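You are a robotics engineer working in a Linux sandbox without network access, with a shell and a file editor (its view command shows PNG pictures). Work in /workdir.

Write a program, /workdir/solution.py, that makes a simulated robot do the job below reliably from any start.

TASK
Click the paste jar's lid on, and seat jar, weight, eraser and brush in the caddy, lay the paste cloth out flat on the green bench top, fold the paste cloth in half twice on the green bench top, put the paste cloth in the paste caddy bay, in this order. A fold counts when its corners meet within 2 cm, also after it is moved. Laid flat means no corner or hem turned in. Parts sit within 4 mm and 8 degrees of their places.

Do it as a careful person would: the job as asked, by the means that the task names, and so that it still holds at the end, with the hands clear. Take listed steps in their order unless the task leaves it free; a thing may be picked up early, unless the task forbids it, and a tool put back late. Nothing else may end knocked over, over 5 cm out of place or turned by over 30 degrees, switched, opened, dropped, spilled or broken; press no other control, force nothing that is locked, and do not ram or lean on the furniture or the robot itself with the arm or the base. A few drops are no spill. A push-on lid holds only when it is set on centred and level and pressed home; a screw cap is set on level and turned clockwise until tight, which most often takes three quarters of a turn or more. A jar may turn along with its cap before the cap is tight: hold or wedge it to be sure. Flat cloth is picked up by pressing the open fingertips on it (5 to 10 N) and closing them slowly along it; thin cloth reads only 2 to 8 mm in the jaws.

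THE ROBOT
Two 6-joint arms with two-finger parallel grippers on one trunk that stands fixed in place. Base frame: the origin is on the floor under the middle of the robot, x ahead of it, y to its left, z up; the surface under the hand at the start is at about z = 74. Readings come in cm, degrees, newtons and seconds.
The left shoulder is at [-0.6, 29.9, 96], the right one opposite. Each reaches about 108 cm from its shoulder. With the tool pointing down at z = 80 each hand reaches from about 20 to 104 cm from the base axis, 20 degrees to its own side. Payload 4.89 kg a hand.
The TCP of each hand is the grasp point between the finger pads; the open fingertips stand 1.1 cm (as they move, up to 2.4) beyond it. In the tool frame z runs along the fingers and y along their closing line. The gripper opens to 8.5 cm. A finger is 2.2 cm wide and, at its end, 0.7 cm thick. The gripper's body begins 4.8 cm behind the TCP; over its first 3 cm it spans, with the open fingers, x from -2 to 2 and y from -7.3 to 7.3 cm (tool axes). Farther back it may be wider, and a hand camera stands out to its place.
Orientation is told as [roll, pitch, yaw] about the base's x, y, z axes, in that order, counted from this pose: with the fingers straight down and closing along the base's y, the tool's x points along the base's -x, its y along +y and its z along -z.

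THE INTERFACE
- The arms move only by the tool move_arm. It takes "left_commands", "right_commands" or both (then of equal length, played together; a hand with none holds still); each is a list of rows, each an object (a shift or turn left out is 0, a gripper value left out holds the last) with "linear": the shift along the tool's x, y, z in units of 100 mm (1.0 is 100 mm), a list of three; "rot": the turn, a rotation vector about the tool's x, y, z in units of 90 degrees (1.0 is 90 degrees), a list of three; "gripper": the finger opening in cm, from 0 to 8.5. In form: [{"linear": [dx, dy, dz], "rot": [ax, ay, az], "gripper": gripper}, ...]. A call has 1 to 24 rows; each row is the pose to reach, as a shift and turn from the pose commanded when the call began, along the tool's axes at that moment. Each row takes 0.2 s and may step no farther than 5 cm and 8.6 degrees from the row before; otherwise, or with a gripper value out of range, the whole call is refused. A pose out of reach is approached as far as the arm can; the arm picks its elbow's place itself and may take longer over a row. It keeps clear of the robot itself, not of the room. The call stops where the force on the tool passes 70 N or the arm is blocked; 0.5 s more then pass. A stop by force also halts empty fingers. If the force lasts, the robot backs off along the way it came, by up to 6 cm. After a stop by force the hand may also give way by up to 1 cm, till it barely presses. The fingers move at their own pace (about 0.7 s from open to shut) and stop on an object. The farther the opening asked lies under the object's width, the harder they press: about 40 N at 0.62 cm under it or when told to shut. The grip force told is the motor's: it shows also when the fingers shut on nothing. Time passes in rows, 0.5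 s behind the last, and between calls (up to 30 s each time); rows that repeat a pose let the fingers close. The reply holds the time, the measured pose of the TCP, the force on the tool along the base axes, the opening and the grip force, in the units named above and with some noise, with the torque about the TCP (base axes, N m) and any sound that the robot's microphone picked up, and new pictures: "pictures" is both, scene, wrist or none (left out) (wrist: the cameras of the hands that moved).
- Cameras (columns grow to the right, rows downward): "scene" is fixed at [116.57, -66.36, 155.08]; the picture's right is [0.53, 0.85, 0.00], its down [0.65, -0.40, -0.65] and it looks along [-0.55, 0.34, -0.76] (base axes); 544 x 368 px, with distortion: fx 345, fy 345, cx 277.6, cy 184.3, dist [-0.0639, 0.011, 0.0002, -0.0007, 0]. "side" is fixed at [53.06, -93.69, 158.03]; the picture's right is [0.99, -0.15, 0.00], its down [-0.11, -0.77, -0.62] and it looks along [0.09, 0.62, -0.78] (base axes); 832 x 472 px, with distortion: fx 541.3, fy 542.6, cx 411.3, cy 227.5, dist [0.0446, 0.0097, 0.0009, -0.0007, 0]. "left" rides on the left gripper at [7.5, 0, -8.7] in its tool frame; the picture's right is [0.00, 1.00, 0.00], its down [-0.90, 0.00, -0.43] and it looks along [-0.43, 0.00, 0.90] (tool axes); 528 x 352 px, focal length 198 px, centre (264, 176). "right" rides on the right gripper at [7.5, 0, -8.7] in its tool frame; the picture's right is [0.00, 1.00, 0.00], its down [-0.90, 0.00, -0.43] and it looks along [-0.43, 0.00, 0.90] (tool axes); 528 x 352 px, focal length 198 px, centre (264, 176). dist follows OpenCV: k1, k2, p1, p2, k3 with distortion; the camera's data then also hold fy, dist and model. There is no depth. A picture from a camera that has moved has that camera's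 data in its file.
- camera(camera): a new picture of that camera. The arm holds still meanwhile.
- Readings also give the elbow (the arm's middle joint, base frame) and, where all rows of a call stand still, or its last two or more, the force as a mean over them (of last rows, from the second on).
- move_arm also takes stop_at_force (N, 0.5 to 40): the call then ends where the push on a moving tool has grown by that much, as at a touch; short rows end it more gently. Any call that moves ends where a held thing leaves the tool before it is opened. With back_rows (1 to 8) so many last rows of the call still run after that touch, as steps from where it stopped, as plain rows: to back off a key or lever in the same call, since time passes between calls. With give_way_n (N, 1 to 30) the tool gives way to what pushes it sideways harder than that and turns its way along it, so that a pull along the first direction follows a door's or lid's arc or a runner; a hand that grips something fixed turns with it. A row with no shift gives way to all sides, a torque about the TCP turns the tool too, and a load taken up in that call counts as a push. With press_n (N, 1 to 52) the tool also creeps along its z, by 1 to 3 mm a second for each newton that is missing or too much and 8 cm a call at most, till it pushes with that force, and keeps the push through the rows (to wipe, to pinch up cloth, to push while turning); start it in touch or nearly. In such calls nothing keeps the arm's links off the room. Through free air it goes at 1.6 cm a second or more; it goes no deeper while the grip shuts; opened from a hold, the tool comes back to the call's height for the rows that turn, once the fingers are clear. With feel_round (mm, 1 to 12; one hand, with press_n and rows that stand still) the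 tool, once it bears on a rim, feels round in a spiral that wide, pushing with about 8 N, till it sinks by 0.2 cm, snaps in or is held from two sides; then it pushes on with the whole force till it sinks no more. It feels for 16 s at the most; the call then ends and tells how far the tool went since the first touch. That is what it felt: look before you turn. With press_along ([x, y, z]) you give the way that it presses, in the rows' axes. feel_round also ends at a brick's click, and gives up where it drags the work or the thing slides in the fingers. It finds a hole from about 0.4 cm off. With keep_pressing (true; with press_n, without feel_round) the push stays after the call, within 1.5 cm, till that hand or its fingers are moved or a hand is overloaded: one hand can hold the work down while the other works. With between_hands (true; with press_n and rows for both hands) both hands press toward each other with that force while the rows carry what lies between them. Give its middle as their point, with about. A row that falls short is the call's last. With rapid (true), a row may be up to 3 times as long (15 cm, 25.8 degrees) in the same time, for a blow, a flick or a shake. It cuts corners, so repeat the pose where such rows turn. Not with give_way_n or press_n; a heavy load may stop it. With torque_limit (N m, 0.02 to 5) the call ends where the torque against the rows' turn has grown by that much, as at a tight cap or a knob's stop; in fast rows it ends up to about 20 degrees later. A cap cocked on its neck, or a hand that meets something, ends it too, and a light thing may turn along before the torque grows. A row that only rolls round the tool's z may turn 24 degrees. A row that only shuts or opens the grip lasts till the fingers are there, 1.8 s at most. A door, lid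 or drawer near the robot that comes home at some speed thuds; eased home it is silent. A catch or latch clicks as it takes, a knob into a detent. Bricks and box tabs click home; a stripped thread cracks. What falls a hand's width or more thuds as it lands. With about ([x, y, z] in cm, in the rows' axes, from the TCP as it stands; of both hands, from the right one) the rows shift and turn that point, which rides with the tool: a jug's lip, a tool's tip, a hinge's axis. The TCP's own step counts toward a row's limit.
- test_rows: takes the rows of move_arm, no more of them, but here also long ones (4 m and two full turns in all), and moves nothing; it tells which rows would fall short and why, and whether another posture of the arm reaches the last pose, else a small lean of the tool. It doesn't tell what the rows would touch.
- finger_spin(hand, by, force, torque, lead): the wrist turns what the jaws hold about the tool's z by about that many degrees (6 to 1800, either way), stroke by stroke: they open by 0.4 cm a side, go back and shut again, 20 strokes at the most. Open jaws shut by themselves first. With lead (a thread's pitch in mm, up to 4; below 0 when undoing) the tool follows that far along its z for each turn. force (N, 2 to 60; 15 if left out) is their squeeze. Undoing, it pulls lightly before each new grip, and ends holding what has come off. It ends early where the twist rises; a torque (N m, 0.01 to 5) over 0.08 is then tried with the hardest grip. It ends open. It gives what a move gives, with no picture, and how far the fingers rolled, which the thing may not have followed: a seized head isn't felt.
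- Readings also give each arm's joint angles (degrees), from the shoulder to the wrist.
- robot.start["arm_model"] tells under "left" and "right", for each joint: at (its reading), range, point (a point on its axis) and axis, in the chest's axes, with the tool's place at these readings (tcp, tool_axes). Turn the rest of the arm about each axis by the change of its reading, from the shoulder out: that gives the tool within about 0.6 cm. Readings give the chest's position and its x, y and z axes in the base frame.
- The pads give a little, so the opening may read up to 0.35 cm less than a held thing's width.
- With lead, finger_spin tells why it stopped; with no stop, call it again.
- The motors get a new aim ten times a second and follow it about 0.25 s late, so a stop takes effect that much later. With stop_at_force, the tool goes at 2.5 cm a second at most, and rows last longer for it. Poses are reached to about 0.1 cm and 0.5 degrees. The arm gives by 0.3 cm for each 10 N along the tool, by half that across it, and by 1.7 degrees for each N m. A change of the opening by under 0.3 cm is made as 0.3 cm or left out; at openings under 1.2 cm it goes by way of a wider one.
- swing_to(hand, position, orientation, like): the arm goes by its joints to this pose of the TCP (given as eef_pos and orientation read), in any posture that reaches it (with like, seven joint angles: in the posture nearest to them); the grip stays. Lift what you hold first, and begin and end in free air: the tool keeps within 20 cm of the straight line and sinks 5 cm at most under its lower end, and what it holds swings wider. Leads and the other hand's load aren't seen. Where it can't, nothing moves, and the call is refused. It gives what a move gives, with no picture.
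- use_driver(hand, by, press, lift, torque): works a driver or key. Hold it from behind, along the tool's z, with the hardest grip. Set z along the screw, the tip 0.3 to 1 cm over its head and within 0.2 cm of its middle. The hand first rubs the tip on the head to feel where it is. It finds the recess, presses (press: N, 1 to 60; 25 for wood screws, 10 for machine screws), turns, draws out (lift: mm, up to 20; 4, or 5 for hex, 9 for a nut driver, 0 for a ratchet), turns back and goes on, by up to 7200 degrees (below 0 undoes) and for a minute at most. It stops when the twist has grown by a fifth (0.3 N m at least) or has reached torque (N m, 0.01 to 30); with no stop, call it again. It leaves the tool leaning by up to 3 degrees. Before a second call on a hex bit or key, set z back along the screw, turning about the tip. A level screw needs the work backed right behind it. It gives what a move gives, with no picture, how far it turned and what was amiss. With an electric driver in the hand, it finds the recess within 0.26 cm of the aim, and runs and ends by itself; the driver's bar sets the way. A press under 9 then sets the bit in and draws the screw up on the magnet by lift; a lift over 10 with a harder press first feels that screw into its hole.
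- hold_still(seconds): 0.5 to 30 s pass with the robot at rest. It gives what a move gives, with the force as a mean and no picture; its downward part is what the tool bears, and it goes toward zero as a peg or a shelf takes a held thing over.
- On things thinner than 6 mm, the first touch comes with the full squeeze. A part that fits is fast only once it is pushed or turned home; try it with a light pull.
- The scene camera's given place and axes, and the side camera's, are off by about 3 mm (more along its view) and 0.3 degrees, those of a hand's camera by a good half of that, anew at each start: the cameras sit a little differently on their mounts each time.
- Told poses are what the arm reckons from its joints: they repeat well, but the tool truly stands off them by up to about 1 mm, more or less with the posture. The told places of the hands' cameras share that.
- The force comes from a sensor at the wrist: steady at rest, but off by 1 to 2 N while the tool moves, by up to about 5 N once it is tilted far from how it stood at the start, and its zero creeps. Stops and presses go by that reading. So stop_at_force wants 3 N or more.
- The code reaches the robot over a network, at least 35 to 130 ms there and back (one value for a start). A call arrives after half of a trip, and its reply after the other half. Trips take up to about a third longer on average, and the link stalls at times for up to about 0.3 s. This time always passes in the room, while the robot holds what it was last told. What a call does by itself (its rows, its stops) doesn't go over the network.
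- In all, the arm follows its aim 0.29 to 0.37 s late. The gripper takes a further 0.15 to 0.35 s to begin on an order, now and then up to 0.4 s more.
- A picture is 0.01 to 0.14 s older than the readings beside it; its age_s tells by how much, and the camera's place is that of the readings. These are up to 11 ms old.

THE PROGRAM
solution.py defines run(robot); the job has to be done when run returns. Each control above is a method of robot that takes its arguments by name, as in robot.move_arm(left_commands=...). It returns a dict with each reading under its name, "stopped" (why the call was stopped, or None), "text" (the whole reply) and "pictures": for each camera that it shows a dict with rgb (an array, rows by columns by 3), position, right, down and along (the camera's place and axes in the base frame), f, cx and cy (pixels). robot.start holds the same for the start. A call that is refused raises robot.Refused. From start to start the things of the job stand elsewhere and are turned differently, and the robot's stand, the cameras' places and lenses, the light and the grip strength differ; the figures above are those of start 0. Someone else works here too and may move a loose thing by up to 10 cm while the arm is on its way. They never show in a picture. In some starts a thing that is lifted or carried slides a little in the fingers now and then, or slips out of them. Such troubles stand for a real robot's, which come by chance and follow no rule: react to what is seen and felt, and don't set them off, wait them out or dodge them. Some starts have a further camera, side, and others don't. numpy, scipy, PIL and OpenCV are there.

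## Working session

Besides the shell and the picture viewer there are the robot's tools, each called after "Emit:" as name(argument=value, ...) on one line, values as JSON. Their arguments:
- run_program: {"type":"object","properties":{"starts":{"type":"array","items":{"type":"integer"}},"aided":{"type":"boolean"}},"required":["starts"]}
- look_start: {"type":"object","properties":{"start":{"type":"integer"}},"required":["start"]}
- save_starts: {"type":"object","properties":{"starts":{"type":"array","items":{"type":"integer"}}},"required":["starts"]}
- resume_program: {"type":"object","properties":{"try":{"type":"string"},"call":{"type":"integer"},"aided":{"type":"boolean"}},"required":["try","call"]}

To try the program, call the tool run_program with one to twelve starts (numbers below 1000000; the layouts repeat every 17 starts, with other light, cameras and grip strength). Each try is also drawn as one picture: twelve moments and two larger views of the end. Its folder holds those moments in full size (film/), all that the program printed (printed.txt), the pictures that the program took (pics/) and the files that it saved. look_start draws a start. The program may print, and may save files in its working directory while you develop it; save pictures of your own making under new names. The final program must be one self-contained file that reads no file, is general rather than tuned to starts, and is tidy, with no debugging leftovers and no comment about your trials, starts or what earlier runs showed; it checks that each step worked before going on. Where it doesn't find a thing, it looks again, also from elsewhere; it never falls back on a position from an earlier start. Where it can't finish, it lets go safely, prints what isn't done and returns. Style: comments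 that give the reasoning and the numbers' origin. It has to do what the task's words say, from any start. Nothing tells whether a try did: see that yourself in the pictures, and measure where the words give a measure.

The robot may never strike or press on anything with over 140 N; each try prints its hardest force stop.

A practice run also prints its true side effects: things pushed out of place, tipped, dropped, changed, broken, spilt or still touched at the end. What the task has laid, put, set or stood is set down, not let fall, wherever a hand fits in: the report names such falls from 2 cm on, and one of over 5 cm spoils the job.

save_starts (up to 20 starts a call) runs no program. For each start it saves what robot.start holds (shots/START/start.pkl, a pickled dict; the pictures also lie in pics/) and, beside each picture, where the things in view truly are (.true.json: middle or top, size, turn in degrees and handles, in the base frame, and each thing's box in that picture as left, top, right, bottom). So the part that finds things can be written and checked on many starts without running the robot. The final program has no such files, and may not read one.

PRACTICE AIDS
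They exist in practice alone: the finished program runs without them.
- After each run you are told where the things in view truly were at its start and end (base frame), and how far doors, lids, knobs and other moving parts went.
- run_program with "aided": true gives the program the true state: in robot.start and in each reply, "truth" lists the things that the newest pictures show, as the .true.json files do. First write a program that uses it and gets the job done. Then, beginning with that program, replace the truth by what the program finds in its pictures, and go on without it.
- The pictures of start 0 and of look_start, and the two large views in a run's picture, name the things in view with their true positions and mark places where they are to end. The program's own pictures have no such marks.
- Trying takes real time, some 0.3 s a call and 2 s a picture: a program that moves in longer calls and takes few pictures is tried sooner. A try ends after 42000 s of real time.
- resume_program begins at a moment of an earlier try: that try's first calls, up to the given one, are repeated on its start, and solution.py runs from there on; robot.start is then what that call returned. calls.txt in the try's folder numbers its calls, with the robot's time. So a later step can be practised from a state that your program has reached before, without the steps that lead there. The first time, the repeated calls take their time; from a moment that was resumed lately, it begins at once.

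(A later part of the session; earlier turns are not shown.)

Emit:
run_program(starts=[0,4,5,8,12,13,1,2,3,10,11,9], aided=true)

```text
start 0: the program ran to its end; ended at 186 s after 93 calls; force stops 0; side effects: rinse tray was pushed out of place; paste cloth is still touched; picture: runs/017_start0/film.png
truly, at the start (base frame, cm): paste jar middle [76.4, -13.6, 76.4], turned 132.0 degrees; brass weight middle [75.6, -24.3, 76.1], turned -46.0 degrees; eraser middle [51.8, -52.8, 75.4], turned -99.0 degrees; paste brush middle [63.8, -26.1, 74.6], turned 152.0 degrees; jar lid middle [72.1, -30.5, 74.6], turned 140.0 degrees; paste cloth middle [65.7, -66.0, 75.9], its own corners [[66.5, -56.8, 74.5], [54.5, -67.3, 74.5], [59.5, -71.2, 76.0], [73.5, -69.7, 74.1]], 38% lying open; green bench top top [59.4, -79.2, 74.0], turned -135.0 degrees; paste caddy bay top [88.5, -38.8, 74.8], turned -135.0 degrees; second right window handle middle [89.4, -0.5, 117.7], turned to 0.0 degrees (shut 0.0, open 90.0); drip tray middle [62.7, -63.1, 74.9], turned -133.0 degrees; letter k block middle [51.3, -75.6, 76.0], turned -135.0 degrees
truly, at the end (base frame, cm): paste jar middle [83.0, -53.4, 77.2], turned 112.0 degrees; brass weight middle [73.2, -43.5, 76.9], turned -52.0 degrees; eraser middle [78.1, -48.3, 76.7], turned -135.0 degrees; paste brush middle [75.0, -52.4, 76.8], turned 44.0 degrees; jar lid middle [83.0, -53.4, 79.5], turned 134.0 degrees; paste cloth middle [52.4, -51.0, 75.7], its own corners [[51.7, -34.4, 74.1], [69.5, -52.1, 74.2], [55.6, -65.4, 77.6], [38.5, -47.5, 77.8]], 77% lying open; green bench top top [59.4, -79.2, 74.0], turned -135.0 degrees; paste caddy bay top [88.2, -38.7, 74.8], turned -135.0 degrees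; letter k block middle [51.3, -75.6, 76.0], turned -135.0 degrees; letter o block middle [54.7, -79.0, 76.0], turned -135.0 degrees; drip tray middle [69.2, -69.6, 74.9], turned -133.0 degrees; letter m block middle [47.9, -79.0, 76.0], turned -135.0 degrees; letter r block middle [51.3, -82.4, 76.0], turned -135.0 degrees; type board middle [51.3, -82.4, 74.6], turned -135.0 degrees; type spacer middle [44.5, -82.4, 75.8], turned -135.0 degrees; letter e block middle [47.9, -85.8, 76.0], turned -135.0 degrees
truly, parts that move: second right window handle turns from 0 (shut) to 90 (open) degrees: 0 at the start, 0 to 0 on the way, 0 at the end
814.4044399261475

start 4: the program ran to its end; ended at 296 s after 160 calls; force stops 7, the hardest at 184 N; side effects: rinse tray was pushed out of place; paste cloth is still touched; pressed on wide window handle1 with the arm or base; picture: runs/017_start4/film.png
truly, at the start (base frame, cm): paste jar middle [83.3, -10.4, 76.4], turned -155.0 degrees; brass weight middle [56.5, -38.2, 76.1], turned 136.0 degrees; eraser middle [66.4, -36.8, 75.4], turned 37.0 degrees; paste brush middle [72.5, -20.8, 74.6], turned -45.0 degrees; jar lid middle [72.3, -29.7, 74.6], turned 164.0 degrees; paste cloth middle [73.1, -58.6, 75.9], its own corners [[73.3, -50.8, 74.5], [61.4, -59.7, 74.5], [67.0, -64.0, 76.9], [80.1, -61.7, 74.1]], 38% lying open; green bench top top [66.5, -72.1, 74.0], turned -135.0 degrees; paste caddy bay top [95.5, -31.7, 74.8], turned -135.0 degrees; letter m block middle [54.9, -71.9, 76.0], turned -135.0 degrees; letter k block middle [58.3, -68.5, 76.0], turned -135.0 degrees; type spacer middle [51.5, -75.3, 75.8], turned -135.0 degrees; letter r block middle [58.3, -75.3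, 76.0], turned -135.0 degrees; letter o block middle [61.7, -71.9, 76.0], turned -135.0 degrees; letter e block middle [54.9, -78.7, 76.0], turned -135.0 degrees; type board middle [58.3, -75.3, 74.6], turned -135.0 degrees; drip tray middle [70.2, -55.1, 74.9], turned -131.0 degrees
truly, at the end (base frame, cm): paste jar middle [90.5, -46.5, 77.2], turned -169.0 degrees; brass weight middle [80.6, -36.6, 76.9], turned 156.0 degrees; eraser middle [85.4, -41.3, 76.2], turned 45.0 degrees; paste brush middle [82.1, -45.3, 76.9], turned -135.0 degrees; jar lid middle [90.5, -46.5, 79.5], turned 171.0 degrees; paste cloth middle [60.5, -41.5, 74.4], its own corners [[51.7, -33.8, 74.4], [56.0, -26.4, 74.2], [77.1, -40.8, 74.1], [67.4, -53.5, 74.1]], 68% lying open; green bench top top [66.5, -72.1, 74.0], turned -135.0 degrees; paste caddy bay top [95.5, -31.7, 74.8], turned -135.0 degrees; paste caddy middle [91.9, -35.4, 75.7], turned -135.0 degrees; drip tray middle [77.0, -62.1, 74.9], turned -131.0 degrees; letter k block middle [58.3, -68.5, 76.0], turned -135.0 degrees
truly, parts that move: second right window handle turns from 0 (shut) to 90 (open) degrees: 0 at the start, 0 to 0 on the way, 0 at the end
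1551.5615758895874

start 5: the program ran to its end; ended at 165 s after 91 calls; force stops 0; side effects: rinse tray was pushed out of place; paste cloth is still touched; picture: runs/017_start5/film.png
truly, at the start (base frame, cm): paste jar middle [82.8, -20.5, 76.4], turned -27.0 degrees; brass weight middle [46.5, -51.9, 76.1], turned -118.0 degrees; eraser middle [73.4, -31.2, 75.4], turned 64.0 degrees; paste brush middle [53.0, -44.8, 74.6], turned -109.0 degrees; jar lid middle [64.7, -33.3, 74.6], turned 21.0 degrees; paste cloth middle [65.6, -65.4, 76.1], its own corners [[66.6, -57.0, 74.5], [54.5, -67.4, 74.5], [59.8, -71.1, 76.5], [73.8, -68.3, 75.8]], 35% lying open; green bench top top [59.4, -79.2, 74.0], turned -135.0 degrees; paste caddy bay top [88.5, -38.8, 74.8], turned -135.0 degrees; second right window handle middle [89.4, -0.5, 117.7], turned to 0.0 degrees (shut 0.0, open 90.0); letter k block middle [51.3, -75.6, 76.0], turned -135.0 degrees; letter m block middle [47.9, -79.0, 76.0], turned -135.0 degrees; type spacer middle [44.5, -82.4, 75.8], turned -135.0 degrees; drip tray middle [64.8, -63.5, 74.9], turned -139.0 degrees; letter o block middle [54.7, -79.0, 76.0], turned -135.0 degrees; letter r block middle [51.3, -82.4, 76.0], turned -135.0 degrees; type board middle [51.3, -82.4, 74.6], turned -135.0 degrees
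truly, at the end (base frame, cm): paste jar middle [83.4, -53.7, 77.2], turned -41.0 degrees; brass weight middle [48.7, -58.2, 76.2], turned -171.0 degrees; eraser middle [78.3, -48.6, 76.2], turned 45.0 degrees; paste brush middle [75.0, -52.3, 76.8], turned -135.0 degrees; jar lid middle [83.4, -53.7, 79.5], turned 24.0 degrees; paste cloth middle [51.5, -52.9, 76.0], its own corners [[53.1, -36.8, 74.1], [61.5, -50.5, 74.4], [50.7, -62.0, 78.1], [39.2, -50.8, 76.9]], 56% lying open; green bench top top [59.4, -79.2, 74.0], turned -135.0 degrees; paste caddy bay top [88.4, -39.0, 74.8], turned -135.0 degrees; letter k block middle [51.3, -75.6, 76.0], turned -135.0 degrees; letter m block middle [47.9, -79.0, 76.0], turned -135.0 degrees; letter o block middle [54.7, -79.0, 76.0], turned -135.0 degrees; drip tray middle [69.5, -68.2, 74.9], turned -140.0 degrees; letter r block middle [51.3, -82.4, 76.0], turned -135.0 degrees; type board middle [51.3, -82.4, 74.6], turned -135.0 degrees; type spacer middle [44.5, -82.4, 75.8], turned -135.0 degrees; letter e block middle [47.9, -85.8, 76.0], turned -135.0 degrees
truly, parts that move: second right window handle turns from 0 (shut) to 90 (open) degrees: 0 at the start, 0 to 0 on the way, 0 at the end
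852.3500473499298

start 8: the program ran to its end; ended at 297 s after 168 calls; force stops 7, the hardest at 81 N; side effects: rinse tray was pushed out of place; picture: runs/017_start8/film.png
truly, at the start (base frame, cm): paste jar middle [87.0, -18.0, 76.4], turned -37.0 degrees; brass weight middle [75.4, -17.1, 76.1], turned 174.0 degrees; eraser middle [59.2, -37.0, 75.4], turned -107.0 degrees; paste brush middle [63.8, -23.7, 74.6], turned 113.0 degrees; jar lid middle [71.7, -29.1, 74.6], turned 7.0 degrees; paste cloth middle [73.4, -58.8, 75.9], its own corners [[73.5, -50.9, 74.5], [61.7, -60.0, 74.5], [67.9, -64.5, 76.8], [80.7, -62.1, 74.5]], 39% lying open; green bench top top [66.5, -72.1, 74.0], turned -135.0 degrees; paste caddy bay top [95.5, -31.7, 74.8], turned -135.0 degrees; letter k block middle [58.3, -68.5, 76.0], turned -135.0 degrees; letter m block middle [54.9, -71.9, 76.0], turned -135.0 degrees; letter o block middle [61.7, -71.9, 76.0], turned -135.0 degrees; type spacer middle [51.5, -75.3, 75.8], turned -135.0 degrees; drip tray middle [70.9, -56.0, 74.9], turned -130.0 degrees; letter r block middle [58.3, -75.3, 76.0], turned -135.0 degrees; type board middle [58.3, -75.3, 74.6], turned -135.0 degrees; letter e block middle [54.9, -78.7, 76.0], turned -135.0 degrees
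truly, at the end (base frame, cm): paste jar middle [90.5, -46.3, 77.2], turned -47.0 degrees; brass weight middle [80.8, -36.4, 76.9], turned 168.0 degrees; eraser middle [85.5, -41.3, 76.2], turned -135.0 degrees; paste brush middle [82.1, -45.0, 76.8], turned 45.0 degrees; jar lid middle [90.5, -46.3, 79.5], turned 14.0 degrees; paste cloth middle [98.6, -30.3, 76.1], its own corners [[94.6, -32.9, 75.3], [90.8, -31.2, 77.1], [96.6, -29.2, 74.9], [89.0, -28.4, 75.9]], 26% lying open; green bench top top [66.5, -72.1, 74.0], turned -135.0 degrees; paste caddy bay top [95.7, -31.7, 74.8], turned -136.0 degrees; paste caddy middle [92.1, -35.2, 75.7], turned -136.0 degrees; drip tray middle [77.1, -62.2, 74.9], turned -130.0 degrees
truly, parts that move: second right window handle turns from 0 (shut) to 90 (open) degrees: 0 at the start, 0 to 0 on the way, 0 at the end
1668.9044740200043

start 12: the program ran to its end; ended at 172 s after 96 calls; force stops 0; side effects: rinse tray was pushed out of place; picture: runs/017_start12/film.png
truly, at the start (base frame, cm): paste jar middle [51.1, -40.9, 76.4], turned -26.0 degrees; brass weight middle [60.2, -32.2, 76.1], turned 35.0 degrees; eraser middle [62.9, -41.2, 75.4], turned 179.0 degrees; paste brush middle [78.3, -19.6, 74.6], turned -8.0 degrees; jar lid middle [72.9, -31.5, 74.6], turned 154.0 degrees; paste cloth middle [65.8, -65.5, 75.9], its own corners [[66.1, -57.5, 74.5], [54.5, -67.2, 74.5], [59.7, -70.9, 76.0], [72.8, -68.0, 75.5]], 38% lying open; green bench top top [59.4, -79.2, 74.0], turned -135.0 degrees; paste caddy bay top [88.5, -38.8, 74.8], turned -135.0 degrees; drip tray middle [62.6, -63.9, 74.9], turned -133.0 degrees; second right window handle middle [89.4, -0.5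, 117.7], turned to 0.0 degrees (shut 0.0, open 90.0); letter k block middle [51.3, -75.6, 76.0], turned -135.0 degrees; letter m block middle [47.9, -79.0, 76.0], turned -135.0 degrees; letter o block middle [54.7, -79.0, 76.0], turned -135.0 degrees; letter r block middle [51.3, -82.4, 76.0], turned -135.0 degrees; type spacer middle [44.5, -82.4, 75.8], turned -135.0 degrees; type board middle [51.3, -82.4, 74.6], turned -135.0 degrees
truly, at the end (base frame, cm): paste jar middle [83.4, -53.5, 77.2], turned -16.0 degrees; brass weight middle [73.4, -43.6, 76.9], turned 33.0 degrees; eraser middle [78.3, -48.5, 76.2], turned -135.0 degrees; paste brush middle [74.9, -52.3, 76.8], turned -135.0 degrees; jar lid middle [83.4, -53.5, 79.5], turned 167.0 degrees; paste cloth middle [53.0, -53.5, 74.8], its own corners [[53.6, -37.5, 74.1], [68.2, -55.7, 74.1], [47.1, -57.9, 77.1], [39.0, -52.0, 74.1]], 67% lying open; green bench top top [59.4, -79.2, 74.0], turned -135.0 degrees; paste caddy bay top [88.4, -38.8, 74.8], turned -135.0 degrees; letter k block middle [51.3, -75.6, 76.0], turned -135.0 degrees; letter m block middle [47.9, -79.0, 76.0], turned -135.0 degrees; letter o block middle [54.7, -79.0, 76.0], turned -135.0 degrees; letter r block middle [51.3, -82.4, 76.0], turned -135.0 degrees; type board middle [51.3, -82.4, 74.6], turned -135.0 degrees; drip tray middle [68.7, -70.0, 74.9], turned -133.0 degrees; type spacer middle [44.5, -82.4, 75.8], turned -135.0 degrees; letter e block middle [47.9, -85.8, 76.0], turned -135.0 degrees
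truly, parts that move: second right window handle turns from 0 (shut) to 90 (open) degrees: 0 at the start, 0 to 0 on the way, 0 at the end
793.4167559146881

start 13: the program ran to its end; ended at 231 s after 125 calls; force stops 2, the hardest at 70 N; side effects: rinse tray was pushed out of place; picture: runs/017_start13/film.png
truly, at the start (base frame, cm): paste jar middle [80.0, -23.2, 76.4], turned 95.0 degrees; brass weight middle [85.5, -15.2, 76.1], turned 151.0 degrees; eraser middle [62.9, -43.8, 75.4], turned 127.0 degrees; paste brush middle [63.9, -27.1, 74.6], turned -82.0 degrees; jar lid middle [53.7, -48.5, 74.6], turned 41.0 degrees; paste cloth middle [73.3, -58.7, 75.9], its own corners [[73.5, -51.1, 74.5], [61.7, -60.0, 74.5], [67.6, -64.3, 76.8], [81.4, -61.6, 74.5]], 39% lying open; green bench top top [66.5, -72.1, 74.0], turned -135.0 degrees; paste caddy bay top [95.5, -31.7, 74.8], turned -135.0 degrees; letter m block middle [54.9, -71.9, 76.0], turned -135.0 degrees; type spacer middle [51.5, -75.3, 75.8], turned -135.0 degrees; letter k block middle [58.3, -68.5, 76.0], turned -135.0 degrees; letter r block middle [58.3, -75.3, 76.0], turned -135.0 degrees; letter e block middle [54.9, -78.7, 76.0], turned -135.0 degrees; letter o block middle [61.7, -71.9, 76.0], turned -135.0 degrees; type board middle [58.3, -75.3, 74.6], turned -135.0 degrees; type chase middle [41.8, -87.6, 75.5], turned -135.0 degrees
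truly, at the end (base frame, cm): paste jar middle [90.5, -46.4, 77.2], turned 88.0 degrees; brass weight middle [80.5, -36.6, 76.9], turned 146.0 degrees; eraser middle [85.4, -41.4, 76.2], turned -135.0 degrees; paste brush middle [82.1, -45.2, 76.8], turned -135.0 degrees; jar lid middle [90.5, -46.4, 79.5], turned 77.0 degrees; paste cloth middle [56.9, -46.9, 74.2], its own corners [[58.0, -29.4, 74.7], [74.2, -48.6, 75.3], [56.6, -63.9, 74.4], [39.0, -45.6, 74.1]], 97% lying open; green bench top top [66.5, -72.1, 74.0], turned -135.0 degrees; paste caddy bay top [95.5, -31.8, 74.8], turned -135.0 degrees; letter k block middle [58.3, -68.5, 76.0], turned -135.0 degrees; letter m block middle [54.9, -71.9, 76.0], turned -135.0 degrees; letter o block middle [61.7, -71.9, 76.0], turned -135.0 degrees; letter r block middle [58.3, -75.3, 76.0], turned -135.0 degrees; type board middle [58.3, -75.3, 74.6], turned -135.0 degrees; type spacer middle [51.5, -75.3, 75.8], turned -135.0 degrees; letter e block middle [54.9, -78.7, 76.0], turned -135.0 degrees; drip tray middle [77.4, -61.7, 74.9], turned -131.0 degrees
truly, parts that move: second right window handle turns from 0 (shut) to 90 (open) degrees: 0 at the start, 0 to 0 on the way, 0 at the end
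1228.859483718872

start 1: the program ran to its end; ended at 77 s after 35 calls; force stops 0; side effects: none; picture: runs/017_start1/film.png
truly, at the start (base frame, cm): paste jar middle [73.3, 22.2, 76.4], turned -110.0 degrees; brass weight middle [73.2, 1.2, 76.1], turned 59.0 degrees; eraser middle [66.6, 31.8, 75.4], turned 1.0 degrees; paste brush middle [72.5, 45.3, 74.6], turned 152.0 degrees; jar lid middle [69.0, 12.6, 74.6], turned -31.0 degrees; paste cloth middle [92.9, 4.8, 76.0], its own corners [[87.1, 11.6, 74.5], [86.0, -3.9, 74.5], [94.3, -4.8, 76.6], [101.4, 8.6, 74.1]], 38% lying open; green bench top top [98.0, -9.0, 74.0], turned -90.0 degrees; paste caddy bay top [90.0, 40.1, 74.8], turned -90.0 degrees; second right window handle middle [63.6, 67.8, 117.7], turned to 0.0 degrees (shut 0.0, open 90.0); paste caddy middle [90.0, 35.0, 75.7], turned -90.0 degrees
truly, at the end (base frame, cm): paste jar middle [73.3, 22.2, 76.4], turned -110.0 degrees; brass weight middle [73.2, 1.2, 76.1], turned 59.0 degrees; eraser middle [66.6, 31.8, 75.4], turned 1.0 degrees; paste brush middle [72.5, 45.3, 74.6], turned 152.0 degrees; jar lid middle [69.0, 12.6, 74.6], turned -31.0 degrees; paste cloth middle [72.5, -23.3, 74.3], its own corners [[60.0, -11.3, 74.1], [84.8, -11.3, 75.6], [85.0, -35.9, 74.2], [60.5, -33.1, 74.1]], 93% lying open; green bench top top [98.0, -9.0, 74.0], turned -90.0 degrees; paste caddy bay top [90.0, 40.1, 74.8], turned -90.0 degrees; type chase middle [91.5, -37.4, 75.5], turned -90.0 degrees; type spacer middle [89.7, -21.8, 75.8], turned -90.0 degrees; letter e block middle [94.5, -21.8, 76.0], turned -90.0 degrees; letter m block middle [89.7, -17.0, 76.0], turned -90.0 degrees; line clamp middle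 [101.0, -31.2, 75.0], turned -90.0 degrees; letter e block middle [89.7, -52.2, 76.0], turned -90.0 degrees; letter t block middle [99.3, -21.8, 76.0], turned -90.0 degrees; letter r block middle [94.5, -17.0, 76.0], turned -90.0 degrees
truly, parts that move: second right window handle turns from 0 (shut) to 90 (open) degrees: 0 at the start, 0 to 0 on the way, 0 at the end
503.0758128166199

start 2: the program ran to its end; ended at 138 s after 76 calls; force stops 0; side effects: paste cloth is still touched; picture: runs/017_start2/film.png
truly, at the start (base frame, cm): paste jar middle [70.4, 33.2, 76.4], turned 74.0 degrees; brass weight middle [73.6, 20.4, 76.1], turned -116.0 degrees; eraser middle [73.8, 8.6, 75.4], turned -140.0 degrees; paste brush middle [61.3, 33.9, 74.6], turned 166.0 degrees; jar lid middle [64.5, 14.3, 74.6], turned -54.0 degrees; paste cloth middle [93.3, 5.0, 76.0], its own corners [[87.9, 10.7, 74.5], [85.6, -3.8, 74.5], [96.3, -4.8, 76.4], [101.0, 9.2, 75.8]], 42% lying open; green bench top top [98.0, -9.0, 74.0], turned -90.0 degrees; paste caddy bay top [90.0, 40.1, 74.8], turned -90.0 degrees; second right window handle middle [63.6, 67.8, 117.7], turned to 0.0 degrees (shut 0.0, open 90.0); letter k block middle [89.7, -12.2, 76.0], turned -90.0 degrees; letter m block middle [89.7, -17.0, 76.0], turned -90.0 degrees; type spacer middle [89.7, -21.8, 75.8], turned -90.0 degrees
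truly, at the end (base frame, cm): paste jar middle [96.8, 26.1, 77.2], turned 60.0 degrees; brass weight middle [82.9, 26.1, 76.9], turned -121.0 degrees; eraser middle [89.6, 26.1, 76.2], turned -90.0 degrees; paste brush middle [89.9, 21.0, 76.8], turned 90.0 degrees; jar lid middle [96.8, 26.1, 79.5], turned -61.0 degrees; paste cloth middle [79.2, -23.5, 74.9], its own corners [[80.8, -7.9, 74.1], [83.2, -24.9, 74.2], [74.3, -32.7, 74.1], [63.6, -26.3, 74.5]], 59% lying open; green bench top top [98.0, -9.0, 74.0], turned -90.0 degrees; paste caddy bay top [90.0, 40.1, 74.8], turned -90.0 degrees; type spacer middle [89.7, -21.6, 75.8], turned -91.0 degrees; letter e block middle [94.5, -21.6, 76.0], turned -91.0 degrees; type chase middle [91.5, -37.4, 75.5], turned -90.0 degrees; letter m block middle [89.8, -16.8, 76.0], turned -91.0 degrees; letter r block middle [94.6, -16.8, 76.0], turned -91.0 degrees; type board middle [94.6, -16.8, 74.6], turned -91.0 degrees; letter t block middle [99.3, -21.7, 76.0], turned -91.0 degrees; line clamp middle [101.0, -31.2, 75.0], turned -90.0 degrees
truly, parts that move: second right window handle turns from 0 (shut) to 90 (open) degrees: 0 at the start, 0 to 0 on the way, 0 at the end
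536.1223044395447

start 3: the program ran to its end; ended at 75 s after 35 calls; force stops 0; side effects: none; picture: runs/017_start3/film.png
truly, at the start (base frame, cm): paste jar middle [69.4, 43.6, 76.4], turned 100.0 degrees; brass weight middle [69.9, -3.1, 76.1], turned 171.0 degrees; eraser middle [72.0, 3.1, 75.4], turned 69.0 degrees; paste brush middle [65.0, 25.6, 74.6], turned 170.0 degrees; jar lid middle [71.8, 15.3, 74.6], turned 179.0 degrees; paste cloth middle [93.0, 5.3, 76.0], its own corners [[87.6, 11.1, 74.5], [85.9, -3.8, 74.5], [92.6, -2.6, 76.9], [100.4, 8.8, 74.4]], 38% lying open; green bench top top [98.0, -9.0, 74.0], turned -90.0 degrees; paste caddy bay top [90.0, 40.1, 74.8], turned -90.0 degrees; second right window handle middle [63.6, 67.8, 117.7], turned to 0.0 degrees (shut 0.0, open 90.0); letter m block middle [89.7, -17.0, 76.0], turned -90.0 degrees; letter k block middle [89.7, -12.2, 76.0], turned -90.0 degrees; type spacer middle [89.7, -21.8, 75.8], turned -90.0 degrees; paste caddy middle [90.0, 35.0, 75.7], turned -90.0 degrees; letter r block middle [94.5, -17.0, 76.0], turned -90.0 degrees; letter o block middle [94.5, -12.2, 76.0], turned -90.0 degrees; letter e block middle [94.5, -21.8, 76.0], turned -90.0 degrees
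truly, at the end (base frame, cm): paste jar middle [69.4, 43.6, 76.4], turned 100.0 degrees; brass weight middle [69.9, -3.1, 76.1], turned 171.0 degrees; eraser middle [72.0, 3.1, 75.4], turned 69.0 degrees; paste brush middle [65.0, 25.6, 74.6], turned 170.0 degrees; jar lid middle [71.8, 15.3, 74.6], turned 179.0 degrees; paste cloth middle [72.8, -23.6, 74.3], its own corners [[61.3, -10.9, 74.1], [86.2, -12.6, 74.9], [84.7, -33.9, 74.2], [59.6, -35.6, 74.1]], 92% lying open; green bench top top [98.0, -9.0, 74.0], turned -90.0 degrees; paste caddy bay top [90.0, 40.1, 74.8], turned -90.0 degrees; type chase middle [91.5, -37.4, 75.5], turned -90.0 degrees; type spacer middle [89.7, -21.8, 75.8], turned -90.0 degrees; letter e block middle [94.5, -21.8, 76.0], turned -90.0 degrees; letter m block middle [89.7, -17.0, 76.0], turned -90.0 degrees; line clamp middle [101.0, -31.2, 75.0], turned -90.0 degrees; letter e block middle [89.7, -52.2, 76.0], turned -90.0 degrees; letter t block middle [99.3, -21.8, 76.0], turned -90.0 degrees; letter r block middle [94.5, -17.0, 76.0], turned -90.0 degrees
truly, parts that move: second right window handle turns from 0 (shut) to 90 (open) degrees: 0 at the start, 0 to 0 on the way, 0 at the end
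510.7352373600006

start 10: the program ran to its end; ended at 130 s after 74 calls; force stops 0; side effects: none; picture: runs/017_start10/film.png
truly, at the start (base frame, cm): paste jar middle [66.9, 55.5, 76.4], turned 16.0 degrees; brass weight middle [72.8, 30.0, 76.1], turned -96.0 degrees; eraser middle [63.0, 14.8, 75.4], turned -52.0 degrees; paste brush middle [62.8, 39.8, 74.6], turned -15.0 degrees; jar lid middle [70.3, 42.2, 74.6], turned -100.0 degrees; paste cloth middle [92.5, 15.0, 76.0], its own corners [[86.8, 21.4, 74.5], [85.4, 6.1, 74.5], [92.4, 7.1, 76.4], [100.4, 20.2, 74.1]], 37% lying open; green bench top top [98.0, 1.0, 74.0], turned -90.0 degrees; paste caddy bay top [90.0, 50.1, 74.8], turned -90.0 degrees; second right window handle middle [63.6, 77.8, 117.7], turned to 0.0 degrees (shut 0.0, open 90.0); letter m block middle [89.7, -7.0, 76.0], turned -90.0 degrees; letter k block middle [89.7, -2.2, 76.0], turned -90.0 degrees; type spacer middle [89.7, -11.8, 75.8], turned -90.0 degrees
truly, at the end (base frame, cm): paste jar middle [96.8, 36.0, 77.2], turned -11.0 degrees; brass weight middle [82.9, 36.1, 76.9], turned -102.0 degrees; eraser middle [89.6, 36.1, 76.2], turned -90.0 degrees; paste brush middle [90.1, 31.0, 76.8], turned -90.0 degrees; jar lid middle [96.8, 36.0, 79.5], turned -124.0 degrees; paste cloth middle [78.1, -12.7, 74.5], its own corners [[76.3, 0.2, 74.7], [80.2, -14.4, 74.2], [74.9, -25.0, 74.7], [61.9, -11.8, 74.1]], 68% lying open; green bench top top [98.0, 1.0, 74.0], turned -90.0 degrees; paste caddy bay top [90.0, 50.0, 74.8], turned -90.0 degrees; type spacer middle [89.7, -11.8, 75.8], turned -90.0 degrees; letter m block middle [89.7, -7.0, 76.0], turned -90.0 degrees; letter e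 block middle [94.5, -11.8, 76.0], turned -90.0 degrees; letter k block middle [89.7, -2.2, 76.0], turned -90.0 degrees; letter r block middle [94.5, -7.0, 76.0], turned -90.0 degrees; type board middle [94.5, -7.0, 74.6], turned -90.0 degrees; letter o block middle [94.5, -2.2, 76.0], turned -90.0 degrees; letter t block middle [99.3, -11.8, 76.0], turned -90.0 degrees
truly, parts that move: second right window handle turns from 0 (shut) to 90 (open) degrees: 0 at the start, 0 to 0 on the way, 0 at the end
482.1715884208679

start 11: the program ran to its end; ended at 65 s after 26 calls; force stops 0; side effects: paste cloth is still touched; picture: runs/017_start11/film.png
truly, at the start (base frame, cm): paste jar middle [78.1, 46.5, 76.4], turned 8.0 degrees; brass weight middle [77.4, 13.6, 76.1], turned -84.0 degrees; eraser middle [78.0, 54.3, 75.4], turned 62.0 degrees; paste brush middle [72.6, 29.0, 74.6], turned 178.0 degrees; jar lid middle [79.2, 28.6, 74.6], turned -168.0 degrees; paste cloth middle [97.9, 9.7, 75.9], its own corners [[92.8, 16.7, 74.5], [91.2, 1.0, 74.5], [97.6, 1.7, 77.3], [104.6, 14.0, 74.1]], 37% lying open; green bench top top [103.0, -4.0, 74.0], turned -90.0 degrees; paste caddy bay top [95.0, 45.1, 74.8], turned -90.0 degrees; second right window handle middle [68.6, 72.8, 117.7], turned to 0.0 degrees (shut 0.0, open 90.0)
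truly, at the end (base frame, cm): paste jar middle [78.1, 46.5, 76.4], turned 8.0 degrees; brass weight middle [77.4, 13.6, 76.1], turned -84.0 degrees; eraser middle [78.0, 54.3, 75.4], turned 62.0 degrees; paste brush middle [72.6, 29.0, 74.6], turned 178.0 degrees; jar lid middle [79.2, 28.6, 74.6], turned -168.0 degrees; paste cloth middle [77.6, -4.2, 86.1], its own corners [[65.5, -0.1, 75.4], [88.2, -5.9, 74.3], [89.9, -8.4, 93.6], [66.0, -1.9, 94.1]], 11% lying open; green bench top top [103.0, -4.0, 74.0], turned -90.0 degrees; paste caddy bay top [95.0, 45.1, 74.8], turned -90.0 degrees; letter k block middle [94.7, -7.2, 76.0], turned -90.0 degrees; letter m block middle [94.7, -12.0, 76.0], turned -90.0 degrees; letter o block middle [99.5, -7.2, 76.0], turned -90.0 degrees; type spacer middle [94.7, -16.8, 75.8], turned -90.0 degrees; letter r block middle [99.5, -12.0, 76.0], turned -90.0 degrees; type board middle [99.5, -12.0, 74.6], turned -90.0 degrees; letter e block middle [99.5, -16.8, 76.0], turned -90.0 degrees; letter t block middle [104.3, -16.8, 76.0], turned -90.0 degrees
truly, parts that move: second right window handle turns from 0 (shut) to 90 (open) degrees: 0 at the start, 0 to 0 on the way, 0 at the end
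367.1826722621918

start 9: the program ran to its end; ended at 195 s after 99 calls; force stops 0; side effects: rinse tray was pushed out of place; picture: runs/017_start9/film.png
truly, at the start (base frame, cm): paste jar middle [76.3, -28.4, 76.4], turned -100.0 degrees; brass weight middle [72.1, -13.9, 76.1], turned -80.0 degrees; eraser middle [61.6, -41.5, 75.4], turned -149.0 degrees; paste brush middle [68.0, -26.6, 74.6], turned -38.0 degrees; jar lid middle [50.8, -42.9, 74.6], turned -5.0 degrees; paste cloth middle [69.2, -62.0, 76.1], its own corners [[69.8, -54.3, 74.5], [58.3, -63.8, 74.5], [63.3, -65.2, 78.3], [76.5, -64.0, 74.1]], 35% lying open; green bench top top [62.9, -75.7, 74.0], turned -135.0 degrees; paste caddy bay top [92.0, -35.3, 74.8], turned -135.0 degrees; letter k block middle [54.8, -72.1, 76.0], turned -135.0 degrees; letter m block middle [51.4, -75.4, 76.0], turned -135.0 degrees; type spacer middle [48.0, -78.8, 75.8], turned -135.0 degrees; letter o block middle [58.2, -75.4, 76.0], turned -135.0 degrees; letter r block middle [54.8, -78.8, 76.0], turned -135.0 degrees; letter e block middle [51.4, -82.2, 76.0], turned -135.0 degrees; type board middle [54.8, -78.8, 74.6], turned -135.0 degrees; drip tray middle [66.2, -58.6, 74.9], turned -139.0 degrees
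truly, at the end (base frame, cm): paste jar middle [86.9, -49.9, 77.2], turned -107.0 degrees; brass weight middle [76.9, -40.2, 76.9], turned -92.0 degrees; eraser middle [81.9, -44.9, 76.2], turned -135.0 degrees; paste brush middle [78.4, -48.8, 76.8], turned -135.0 degrees; jar lid middle [86.9, -49.9, 79.5], turned 15.0 degrees; paste cloth middle [53.6, -49.9, 74.4], its own corners [[54.1, -33.2, 74.1], [61.1, -44.2, 74.2], [50.9, -64.5, 75.6], [37.0, -51.1, 74.1]], 77% lying open; green bench top top [62.9, -75.7, 74.0], turned -135.0 degrees; paste caddy bay top [91.8, -35.3, 74.8], turned -135.0 degrees; letter k block middle [54.8, -72.1, 76.0], turned -135.0 degrees; letter m block middle [51.4, -75.4, 76.0], turned -135.0 degrees; letter o block middle [58.2, -75.4, 76.0], turned -135.0 degrees; letter r block middle [54.8, -78.8, 76.0], turned -135.0 degrees; type board middle [54.8, -78.8, 74.6], turned -135.0 degrees; type spacer middle [48.0, -78.8, 75.8], turned -135.0 degrees; letter e block middle [51.4, -82.2, 76.0], turned -135.0 degrees; drip tray middle [72.7, -65.0, 74.9], turned -139.0 degrees
truly, parts that move: second right window handle turns from 0 (shut) to 90 (open) degrees: 0 at the start, 0 to 0 on the way, 0 at the end
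938.0209639072418
```

```bash
cd /workdir
for s in 0 4 8 13 12; do echo "== $s"; grep -v -E '^(SET|press|hang|moved)' runs/017_start$s/log.txt | cut -c1-150; done
```

```text
== 0
  STOP 2.2 stopped in row 9 (left hand): the arm was blocked (forearm on something outside); the commanded pose
  STOP 57.6 stopped in row 4 (right hand): it sank and bears again, or is held from two sides; the commanded pos
  STOP 111.0 stopped in row 2 (left hand): the arm was blocked (forearm on something outside); the commanded pose
  STOP 155.2 stopped in row 3 (left hand): the arm was blocked (forearm on something outside); the commanded pose
laid #80 [[18.1 -22.7 0.6] [20.3 -37.4 0.2] [17.5 -52.1 0.3] [2.9 -32.1 0.1]] 0.71 3.2
pinch t 175.2 left [  6.  -30.6  77.8] -55 [  8. -12.] F [-0.6, 0.4, -0.7] w 0.2
pinch t 175.2 right [ 19.2 -48.8  77.8] -54 [-0.  0.] F [0.1, 0.6, -0.4] w 0.29
pinched #87 [[17.4 -22.6 0.6] [19.6 -38.1 0.2] [19.4 -50.9 0.2] [4.9 -31.0 0.1]] 0.63 3.2
  SHORT 185.6 left hand out of reach, approached as far as the arm can: row 4 (row 4: the arm would meet the other arm; short by 0.8 cm and 1.0 degree
ABORT the left hand could not get where it was needed
== 4
  STOP 2.7 stopped in row 11 (left hand): the arm was blocked (forearm on something outside); the commanded pos
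  STOP 75.5 stopped in row 4 (right hand): it sank and bears again, or is held from two sides; the commanded pos
  STOP 96.3 stopped in row 2 (left hand): the arm was blocked; the commanded pose is now the measured one
  STOP 138.6 stopped in row 3 (left hand): the arm was blocked; the commanded pose is now the measured one
laid #79 [[18.2 -22.4 0.6] [21.7 -38.1 0.2] [17.5 -52.5 0.4] [2.5 -32.7 0.1]] 0.73 3.2
pinch t 157.8 left [  6.2 -31.5  77.6] -54 [ 4. -5.] F [0.5, -1.1, -0.5] w 0.29
pinch t 157.8 right [ 19.4 -49.3  77.8] -54 [-0. -0.] F [0.3, -0.6, 0.1] w 0.29
pinched #86 [[17.4 -22.7 0.6] [20.9 -38.6 0.2] [19.3 -51.2 0.1] [4.6 -31.2 0.1]] 0.64 3.2
down #92 [[1.2 -25.1 0.1] [26.1 -24.9 0.5] [26.1 -46.6 0.1] [1.2 -46.5 0.1]] 0.87 3.1
  STOP 180.2 stopped in row 24 (left hand): the force on the tool passed its limit at 70 N (the readings are from
RELAID 1.8 #99 [[1.5 -25.3 0.1] [26.6 -25.6 0.4] [25.8 -50.4 0.2] [1.5 -49.6 0.1]] 0.94 2.2
  STOP 186.7 stopped in row 3 (left hand): the arm was blocked; the commanded pose is now the measured one
pinch t 195.3 left [-52.4  26.2  92.1] 68 [ 1. -0.] F [0.0, -0.5, -0.3] w 0.0
pinch t 195.3 right [ 25.7 -28.9  77.7] -1 [0. 0.] F [-0.5, -0.8, -0.2] w 0.29
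pinched #106 [[1.9 -24.7 0.1] [26.7 -27.7 0.1] [27.3 -48.9 0.2] [1.8 -49.4 0.1]] 0.93 2.7
  STOP 204.1 stopped in row 3 (left hand): the force on the tool passed its limit at 184 N (the readings are from
RELAID 1.2 #113 [[1.7 -24.8 0.1] [27.0 -24.8 0.2] [27.3 -48.9 0.2] [1.8 -49.4 0.1]] 0.97 1.6
  STOP 212.2 stopped in row 2 (left hand): the arm was blocked (forearm on something outside); the commanded pose
pinch t 221.7 left [-54.9  27.3  89.2] 71 [-1.  1.] F [0.0, -0.1, -0.7] w 0.0
pinch t 221.7 right [ 25.9 -28.   77.8] 0 [ 0. -0.] F [0.2, -0.7, -0.5] w 0.32
pinched #120 [[2.0 -24.4 0.1] [27.0 -27.0 0.1] [27.8 -48.4 0.2] [2.3 -49.5 0.1]] 0.93 2.9
  STOP 230.2 stopped in row 3 (left hand): the force on the tool passed its limit at 87 N (the readings are from 
FOLD1 #127 [[1.9 -24.6 0.1] [27.2 -24.1 0.1] [27.8 -48.3 0.2] [2.3 -49.5 0.1]] 0.98 1.4
  STOP 240.3 stopped in row 2 (left hand): the force on the tool passed its limit at 80 N (the readings are from 
strip [ 22.  -22.9] [ -2.6 -25.1]
edge t 251.9 right [ -2.9 -26.6  75.7] 90 [60. -0.] F [3.5, 1.2, 6.2] w 0.19
arc #140 [[16.1 -22.9 6.0] [26.1 -23.0 0.1] [22.7 -48.1 0.2] [4.8 -44.5 0.1]] 0.68 6.0
arcend #142 [[20.7 -23.0 3.9] [28.6 -23.9 0.1] [22.2 -48.5 0.2] [5.3 -41.5 0.1]] 0.63 3.9
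  STOP 263.2 stopped in row 2 (left hand): the force on the tool passed its limit at 104 N (the readings are from
FOLD2 #147 29.4 [ 19.9 -34.8] [[3.4 10.0 1.5] [8.7 10.9 0.1] [2.3 -13.8 0.2] [-14.5 -7.2 0.8]] 0.65
  STOP 282.8 stopped in row 2 (left hand): the force on the tool passed its limit at 79 N (the readings are from 
stack [ -0.8 -24.4]
OVER #155 29.5 [ 12.9 -27.9] [[-11.4 -4.6 0.4] [-13.7 3.7 0.1] [11.5 8.4 0.1] [13.6 -7.4 0.1]] 0.68
  STOP 286.5 stopped in row 2 (left hand): the force on the tool passed its limit at 77 N (the readings are from 
edge t 295.4 right [ -2.9 -24.4  75.5] 90 [60.  0.] F [2.9, 2.7, 0.3] w 0.0
== 8
  STOP 2.7 stopped in row 11 (left hand): the arm was blocked (forearm on something outside); the commanded pos
  STOP 85.3 stopped in row 2 (left hand): the arm was blocked (forearm on something outside); the commanded pose
  STOP 124.5 stopped in row 3 (left hand): the arm was blocked; the commanded pose is now the measured one
laid #78 [[18.3 -22.4 0.6] [21.5 -38.1 0.2] [18.5 -52.5 0.4] [2.8 -33.0 0.1]] 0.74 3.4
pinch t 143.7 left [  6.3 -31.6  77.6] -52 [ 4. -5.] F [-0.2, 0.0, -1.1] w 0.29
pinch t 143.7 right [ 20.5 -49.4  77.8] -52 [-0.  0.] F [-0.2, -0.1, 0.2] w 0.29
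pinched #85 [[17.1 -22.8 0.8] [20.8 -38.6 0.2] [20.5 -51.1 0.2] [4.6 -31.7 0.1]] 0.64 3.4
down #91 [[1.1 -25.2 0.1] [26.2 -24.8 0.3] [26.3 -46.6 0.1] [1.3 -46.6 0.1]] 0.87 3.0
  STOP 165.6 stopped in row 24 (left hand): the force on the tool passed its limit at 70 N (the readings are from
RELAID 1.8 #98 [[1.1 -25.2 0.1] [26.1 -24.8 0.2] [26.3 -49.7 0.3] [1.1 -49.7 0.1]] 0.99 1.0
  STOP 173.7 stopped in row 3 (left hand): the arm was blocked; the commanded pose is now the measured one
pinch t 182.2 left [-52.   25.5  92. ] 68 [ 2. -1.] F [-0.3, 0.6, -0.6] w 0.0
pinch t 182.2 right [ 25.3 -27.9  77.8] 2 [ 0. -0.] F [-0.1, 0.1, 0.2] w 0.29
pinched #105 [[1.3 -24.8 0.1] [26.4 -26.9 0.1] [27.6 -48.2 0.2] [2.2 -49.7 0.1]] 0.95 2.9
  STOP 190.7 stopped in row 3 (left hand): the force on the tool passed its limit at 74 N (the readings are from 
RELAID 0.8 #112 [[1.2 -24.9 0.1] [26.4 -24.1 0.1] [27.6 -48.2 0.2] [2.2 -49.7 0.1]] 0.97 1.3
  STOP 198.8 stopped in row 3 (left hand): the arm was blocked; the commanded pose is now the measured one
pinch t 206.6 left [-52.3  26.1  91.7] 70 [0. 1.] F [0.4, 0.2, 0.1] w 0.0
pinch t 206.6 right [ 25.6 -27.4  77.6] 3 [ 0. -0.] F [-0.1, -0.1, 0.0] w 0.29
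pinched #119 [[1.6 -24.1 0.1] [26.1 -26.6 0.1] [28.7 -46.5 0.2] [3.3 -49.2 0.1]] 0.93 2.9
  STOP 215.2 stopped in row 3 (left hand): the force on the tool passed its limit at 70 N (the readings are from 
FOLD1 #126 [[1.4 -24.4 0.1] [26.3 -23.0 0.1] [28.7 -46.5 0.2] [3.3 -49.2 0.1]] 0.97 1.4
  STOP 225.2 stopped in row 2 (left hand): the force on the tool passed its limit at 70 N (the readings are from 
strip [ 22.4 -21.8] [ -2.8 -24.6]
edge t 236.4 right [ -2.8 -26.6  75.6] 90 [60.  0.] F [0.3, 3.8, -3.5] w 0.21
arc #139 [[16.4 -21.7 6.2] [23.4 -21.5 0.1] [24.1 -46.3 0.2] [6.0 -43.3 0.2]] 0.6 6.2
arcend #141 [[20.9 -21.8 4.1] [24.4 -21.2 0.5] [24.0 -46.3 0.2] [7.2 -40.5 0.1]] 0.54 4.1
  STOP 247.7 stopped in row 2 (left hand): the force on the tool passed its limit at 81 N (the readings are from 
FOLD2 #146 26.1 [ 19.9 -32.9] [[3.9 9.9 3.4] [4.6 11.6 0.3] [4.1 -13.4 0.2] [-12.6 -8.0 0.1]] 0.55
  STOP 266.1 stopped in row 2 (left hand): the force on the tool passed its limit at 81 N (the readings are from 
stack [ -1.  -25.4]
OVER #154 25.9 [ 11.7 -26.1] [[-11.4 1.1 2.1] [-12.6 0.9 0.6] [12.5 6.3 0.1] [11.5 -8.3 0.1]] 0.51
  STOP 269.6 stopped in row 2 (left hand): the force on the tool passed its limit at 81 N (the readings are from 
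edge t 278.1 right [ -2.8 -25.4  75.6] 90 [60.  0.] F [-0.9, 5.7, -7.7] w 0.15
HANG #162 14.8 [30.3  1.1] [[0.5 -2.8 1.3] [6.2 4.6 21.6] [-0.4 1.5 0.9] [-6.3 -3.3 1.9]] 0.24
DOWN #164 7.6 [28.1 -1.2] [[2.9 -0.3 1.8] [-0.7 -2.3 2.7] [1.9 3.7 0.9] [-4.1 -1.1 1.9]] 0.26
BAY #168 7.6 [28.1 -1.1] [[3.1 -0.4 1.3] [-0.8 -1.9 3.1] [1.9 3.6 0.9] [-4.1 -1.2 1.9]] 0.26
== 13
  STOP 3.0 stopped in row 13 (left hand): the arm was blocked; the commanded pose is now the measured one
  STOP 94.0 stopped in row 2 (left hand): the arm was blocked (forearm on something outside); the commanded pose
  STOP 138.3 stopped in row 3 (left hand): the arm was blocked; the commanded pose is now the measured one
laid #78 [[16.2 -23.4 0.8] [22.3 -38.8 0.2] [17.8 -53.6 0.2] [1.4 -35.0 0.1]] 0.75 3.2
  STOP 146.3 stopped in row 3 (left hand): the arm was blocked; the commanded pose is now the measured one
  STOP 151.8 stopped in row 1 (left hand): the arm was blocked (forearm on something outside); the commanded pose
pinch t 152.8 left [-48.1  21.3 102. ] 64 [1. 1.] F [0.5, 0.5, -0.3] w 0.0
pinch t 152.8 right [ 19.9 -49.9  78.1] -47 [0. 0.] F [0.2, 0.0, -0.1] w 0.32
pinched #85 [[16.8 -24.1 0.7] [22.0 -40.1 0.2] [19.9 -51.8 0.6] [1.6 -35.7 0.1]] 0.67 3.2
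  STOP 162.2 stopped in row 4 (left hand): the force on the tool passed its limit at 70 N (the readings are from 
RELAID 8.6 #92 [[16.7 -24.0 0.8] [22.3 -39.6 0.2] [18.4 -53.8 0.5] [1.5 -35.6 0.1]] 0.72 3.2
  STOP 170.2 stopped in row 3 (left hand): the arm was blocked; the commanded pose is now the measured one
  STOP 175.4 stopped in row 2 (left hand): the arm was blocked (forearm on something outside); the commanded pose
pinch t 176.4 left [-51.4  23.8 101.5] 68 [1. 1.] F [0.2, 0.5, -0.8] w 0.0
pinch t 176.4 right [ 19.8 -25.1  78. ] 39 [0. 0.] F [0.0, 0.0, -0.2] w 0.36
pinched #99 [[18.3 -26.1 1.5] [22.4 -38.6 0.2] [18.6 -53.6 0.4] [1.5 -35.1 0.1]] 0.71 3.2
  STOP 185.6 stopped in row 3 (left hand): the force on the tool passed its limit at 70 N (the readings are from 
RELAID 9.1 #106 [[16.6 -23.7 0.3] [22.5 -39.2 0.2] [18.5 -53.9 0.4] [1.6 -35.2 0.1]] 0.73 3.2
pinch t 206.0 left [  5.  -33.5  77.6] -47 [ 3. -3.] F [0.3, 0.1, -0.5] w 0.29
pinch t 206.0 right [ 20.5 -50.4  77.8] -47 [ 0. -0.] F [0.0, 0.1, 0.3] w 0.32
pinched #113 [[15.5 -24.7 0.3] [21.4 -40.5 0.2] [20.3 -52.1 0.3] [3.3 -33.6 0.1]] 0.6 3.6
down #119 [[2.7 -25.0 0.7] [27.8 -26.8 1.3] [26.1 -46.9 0.6] [1.2 -46.7 0.1]] 0.84 3.5
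ABORT the left hand could not get where it was needed
== 12
  STOP 3.0 stopped in row 9 (left hand): the arm was blocked (forearm on something outside); the commanded pose
  STOP 90.3 stopped in row 3 (left hand): the arm was blocked (forearm on something outside); the commanded pose
  STOP 134.8 stopped in row 2 (left hand): the arm was blocked (forearm on something outside); the commanded pose
laid #78 [[23.2 -21.3 0.1] [20.9 -37.9 0.2] [11.6 -41.1 0.2] [3.0 -35.6 0.1]] 0.64 4.3
pinch t 154.4 left [  5.9 -34.   77.8] -50 [ 10. -12.] F [0.8, 0.0, -0.6] w 0.24
pinch t 154.4 right [ 15.7 -45.5  77.9] -50 [0. 0.] F [0.0, 0.2, -0.1] w 0.27
pinched #85 [[21.8 -22.2 0.1] [19.1 -39.0 0.2] [13.2 -42.9 5.4] [4.6 -34.4 0.1]] 0.54 5.4
  STOP 164.5 stopped in row 6 (left hand): the arm was blocked (arm near the other arm); the commanded pose is no
down #91 [[5.4 -24.0 0.1] [28.6 -26.3 0.1] [17.2 -41.1 8.8] [5.6 -42.7 3.7]] 0.62 8.8
  SHORT 171.5 left hand out of reach, approached as far as the arm can: row 1 (row 1: the arm would meet the other arm; short by 3.2 cm and 0.0 degree
ABORT the left hand could not get where it was needed
```

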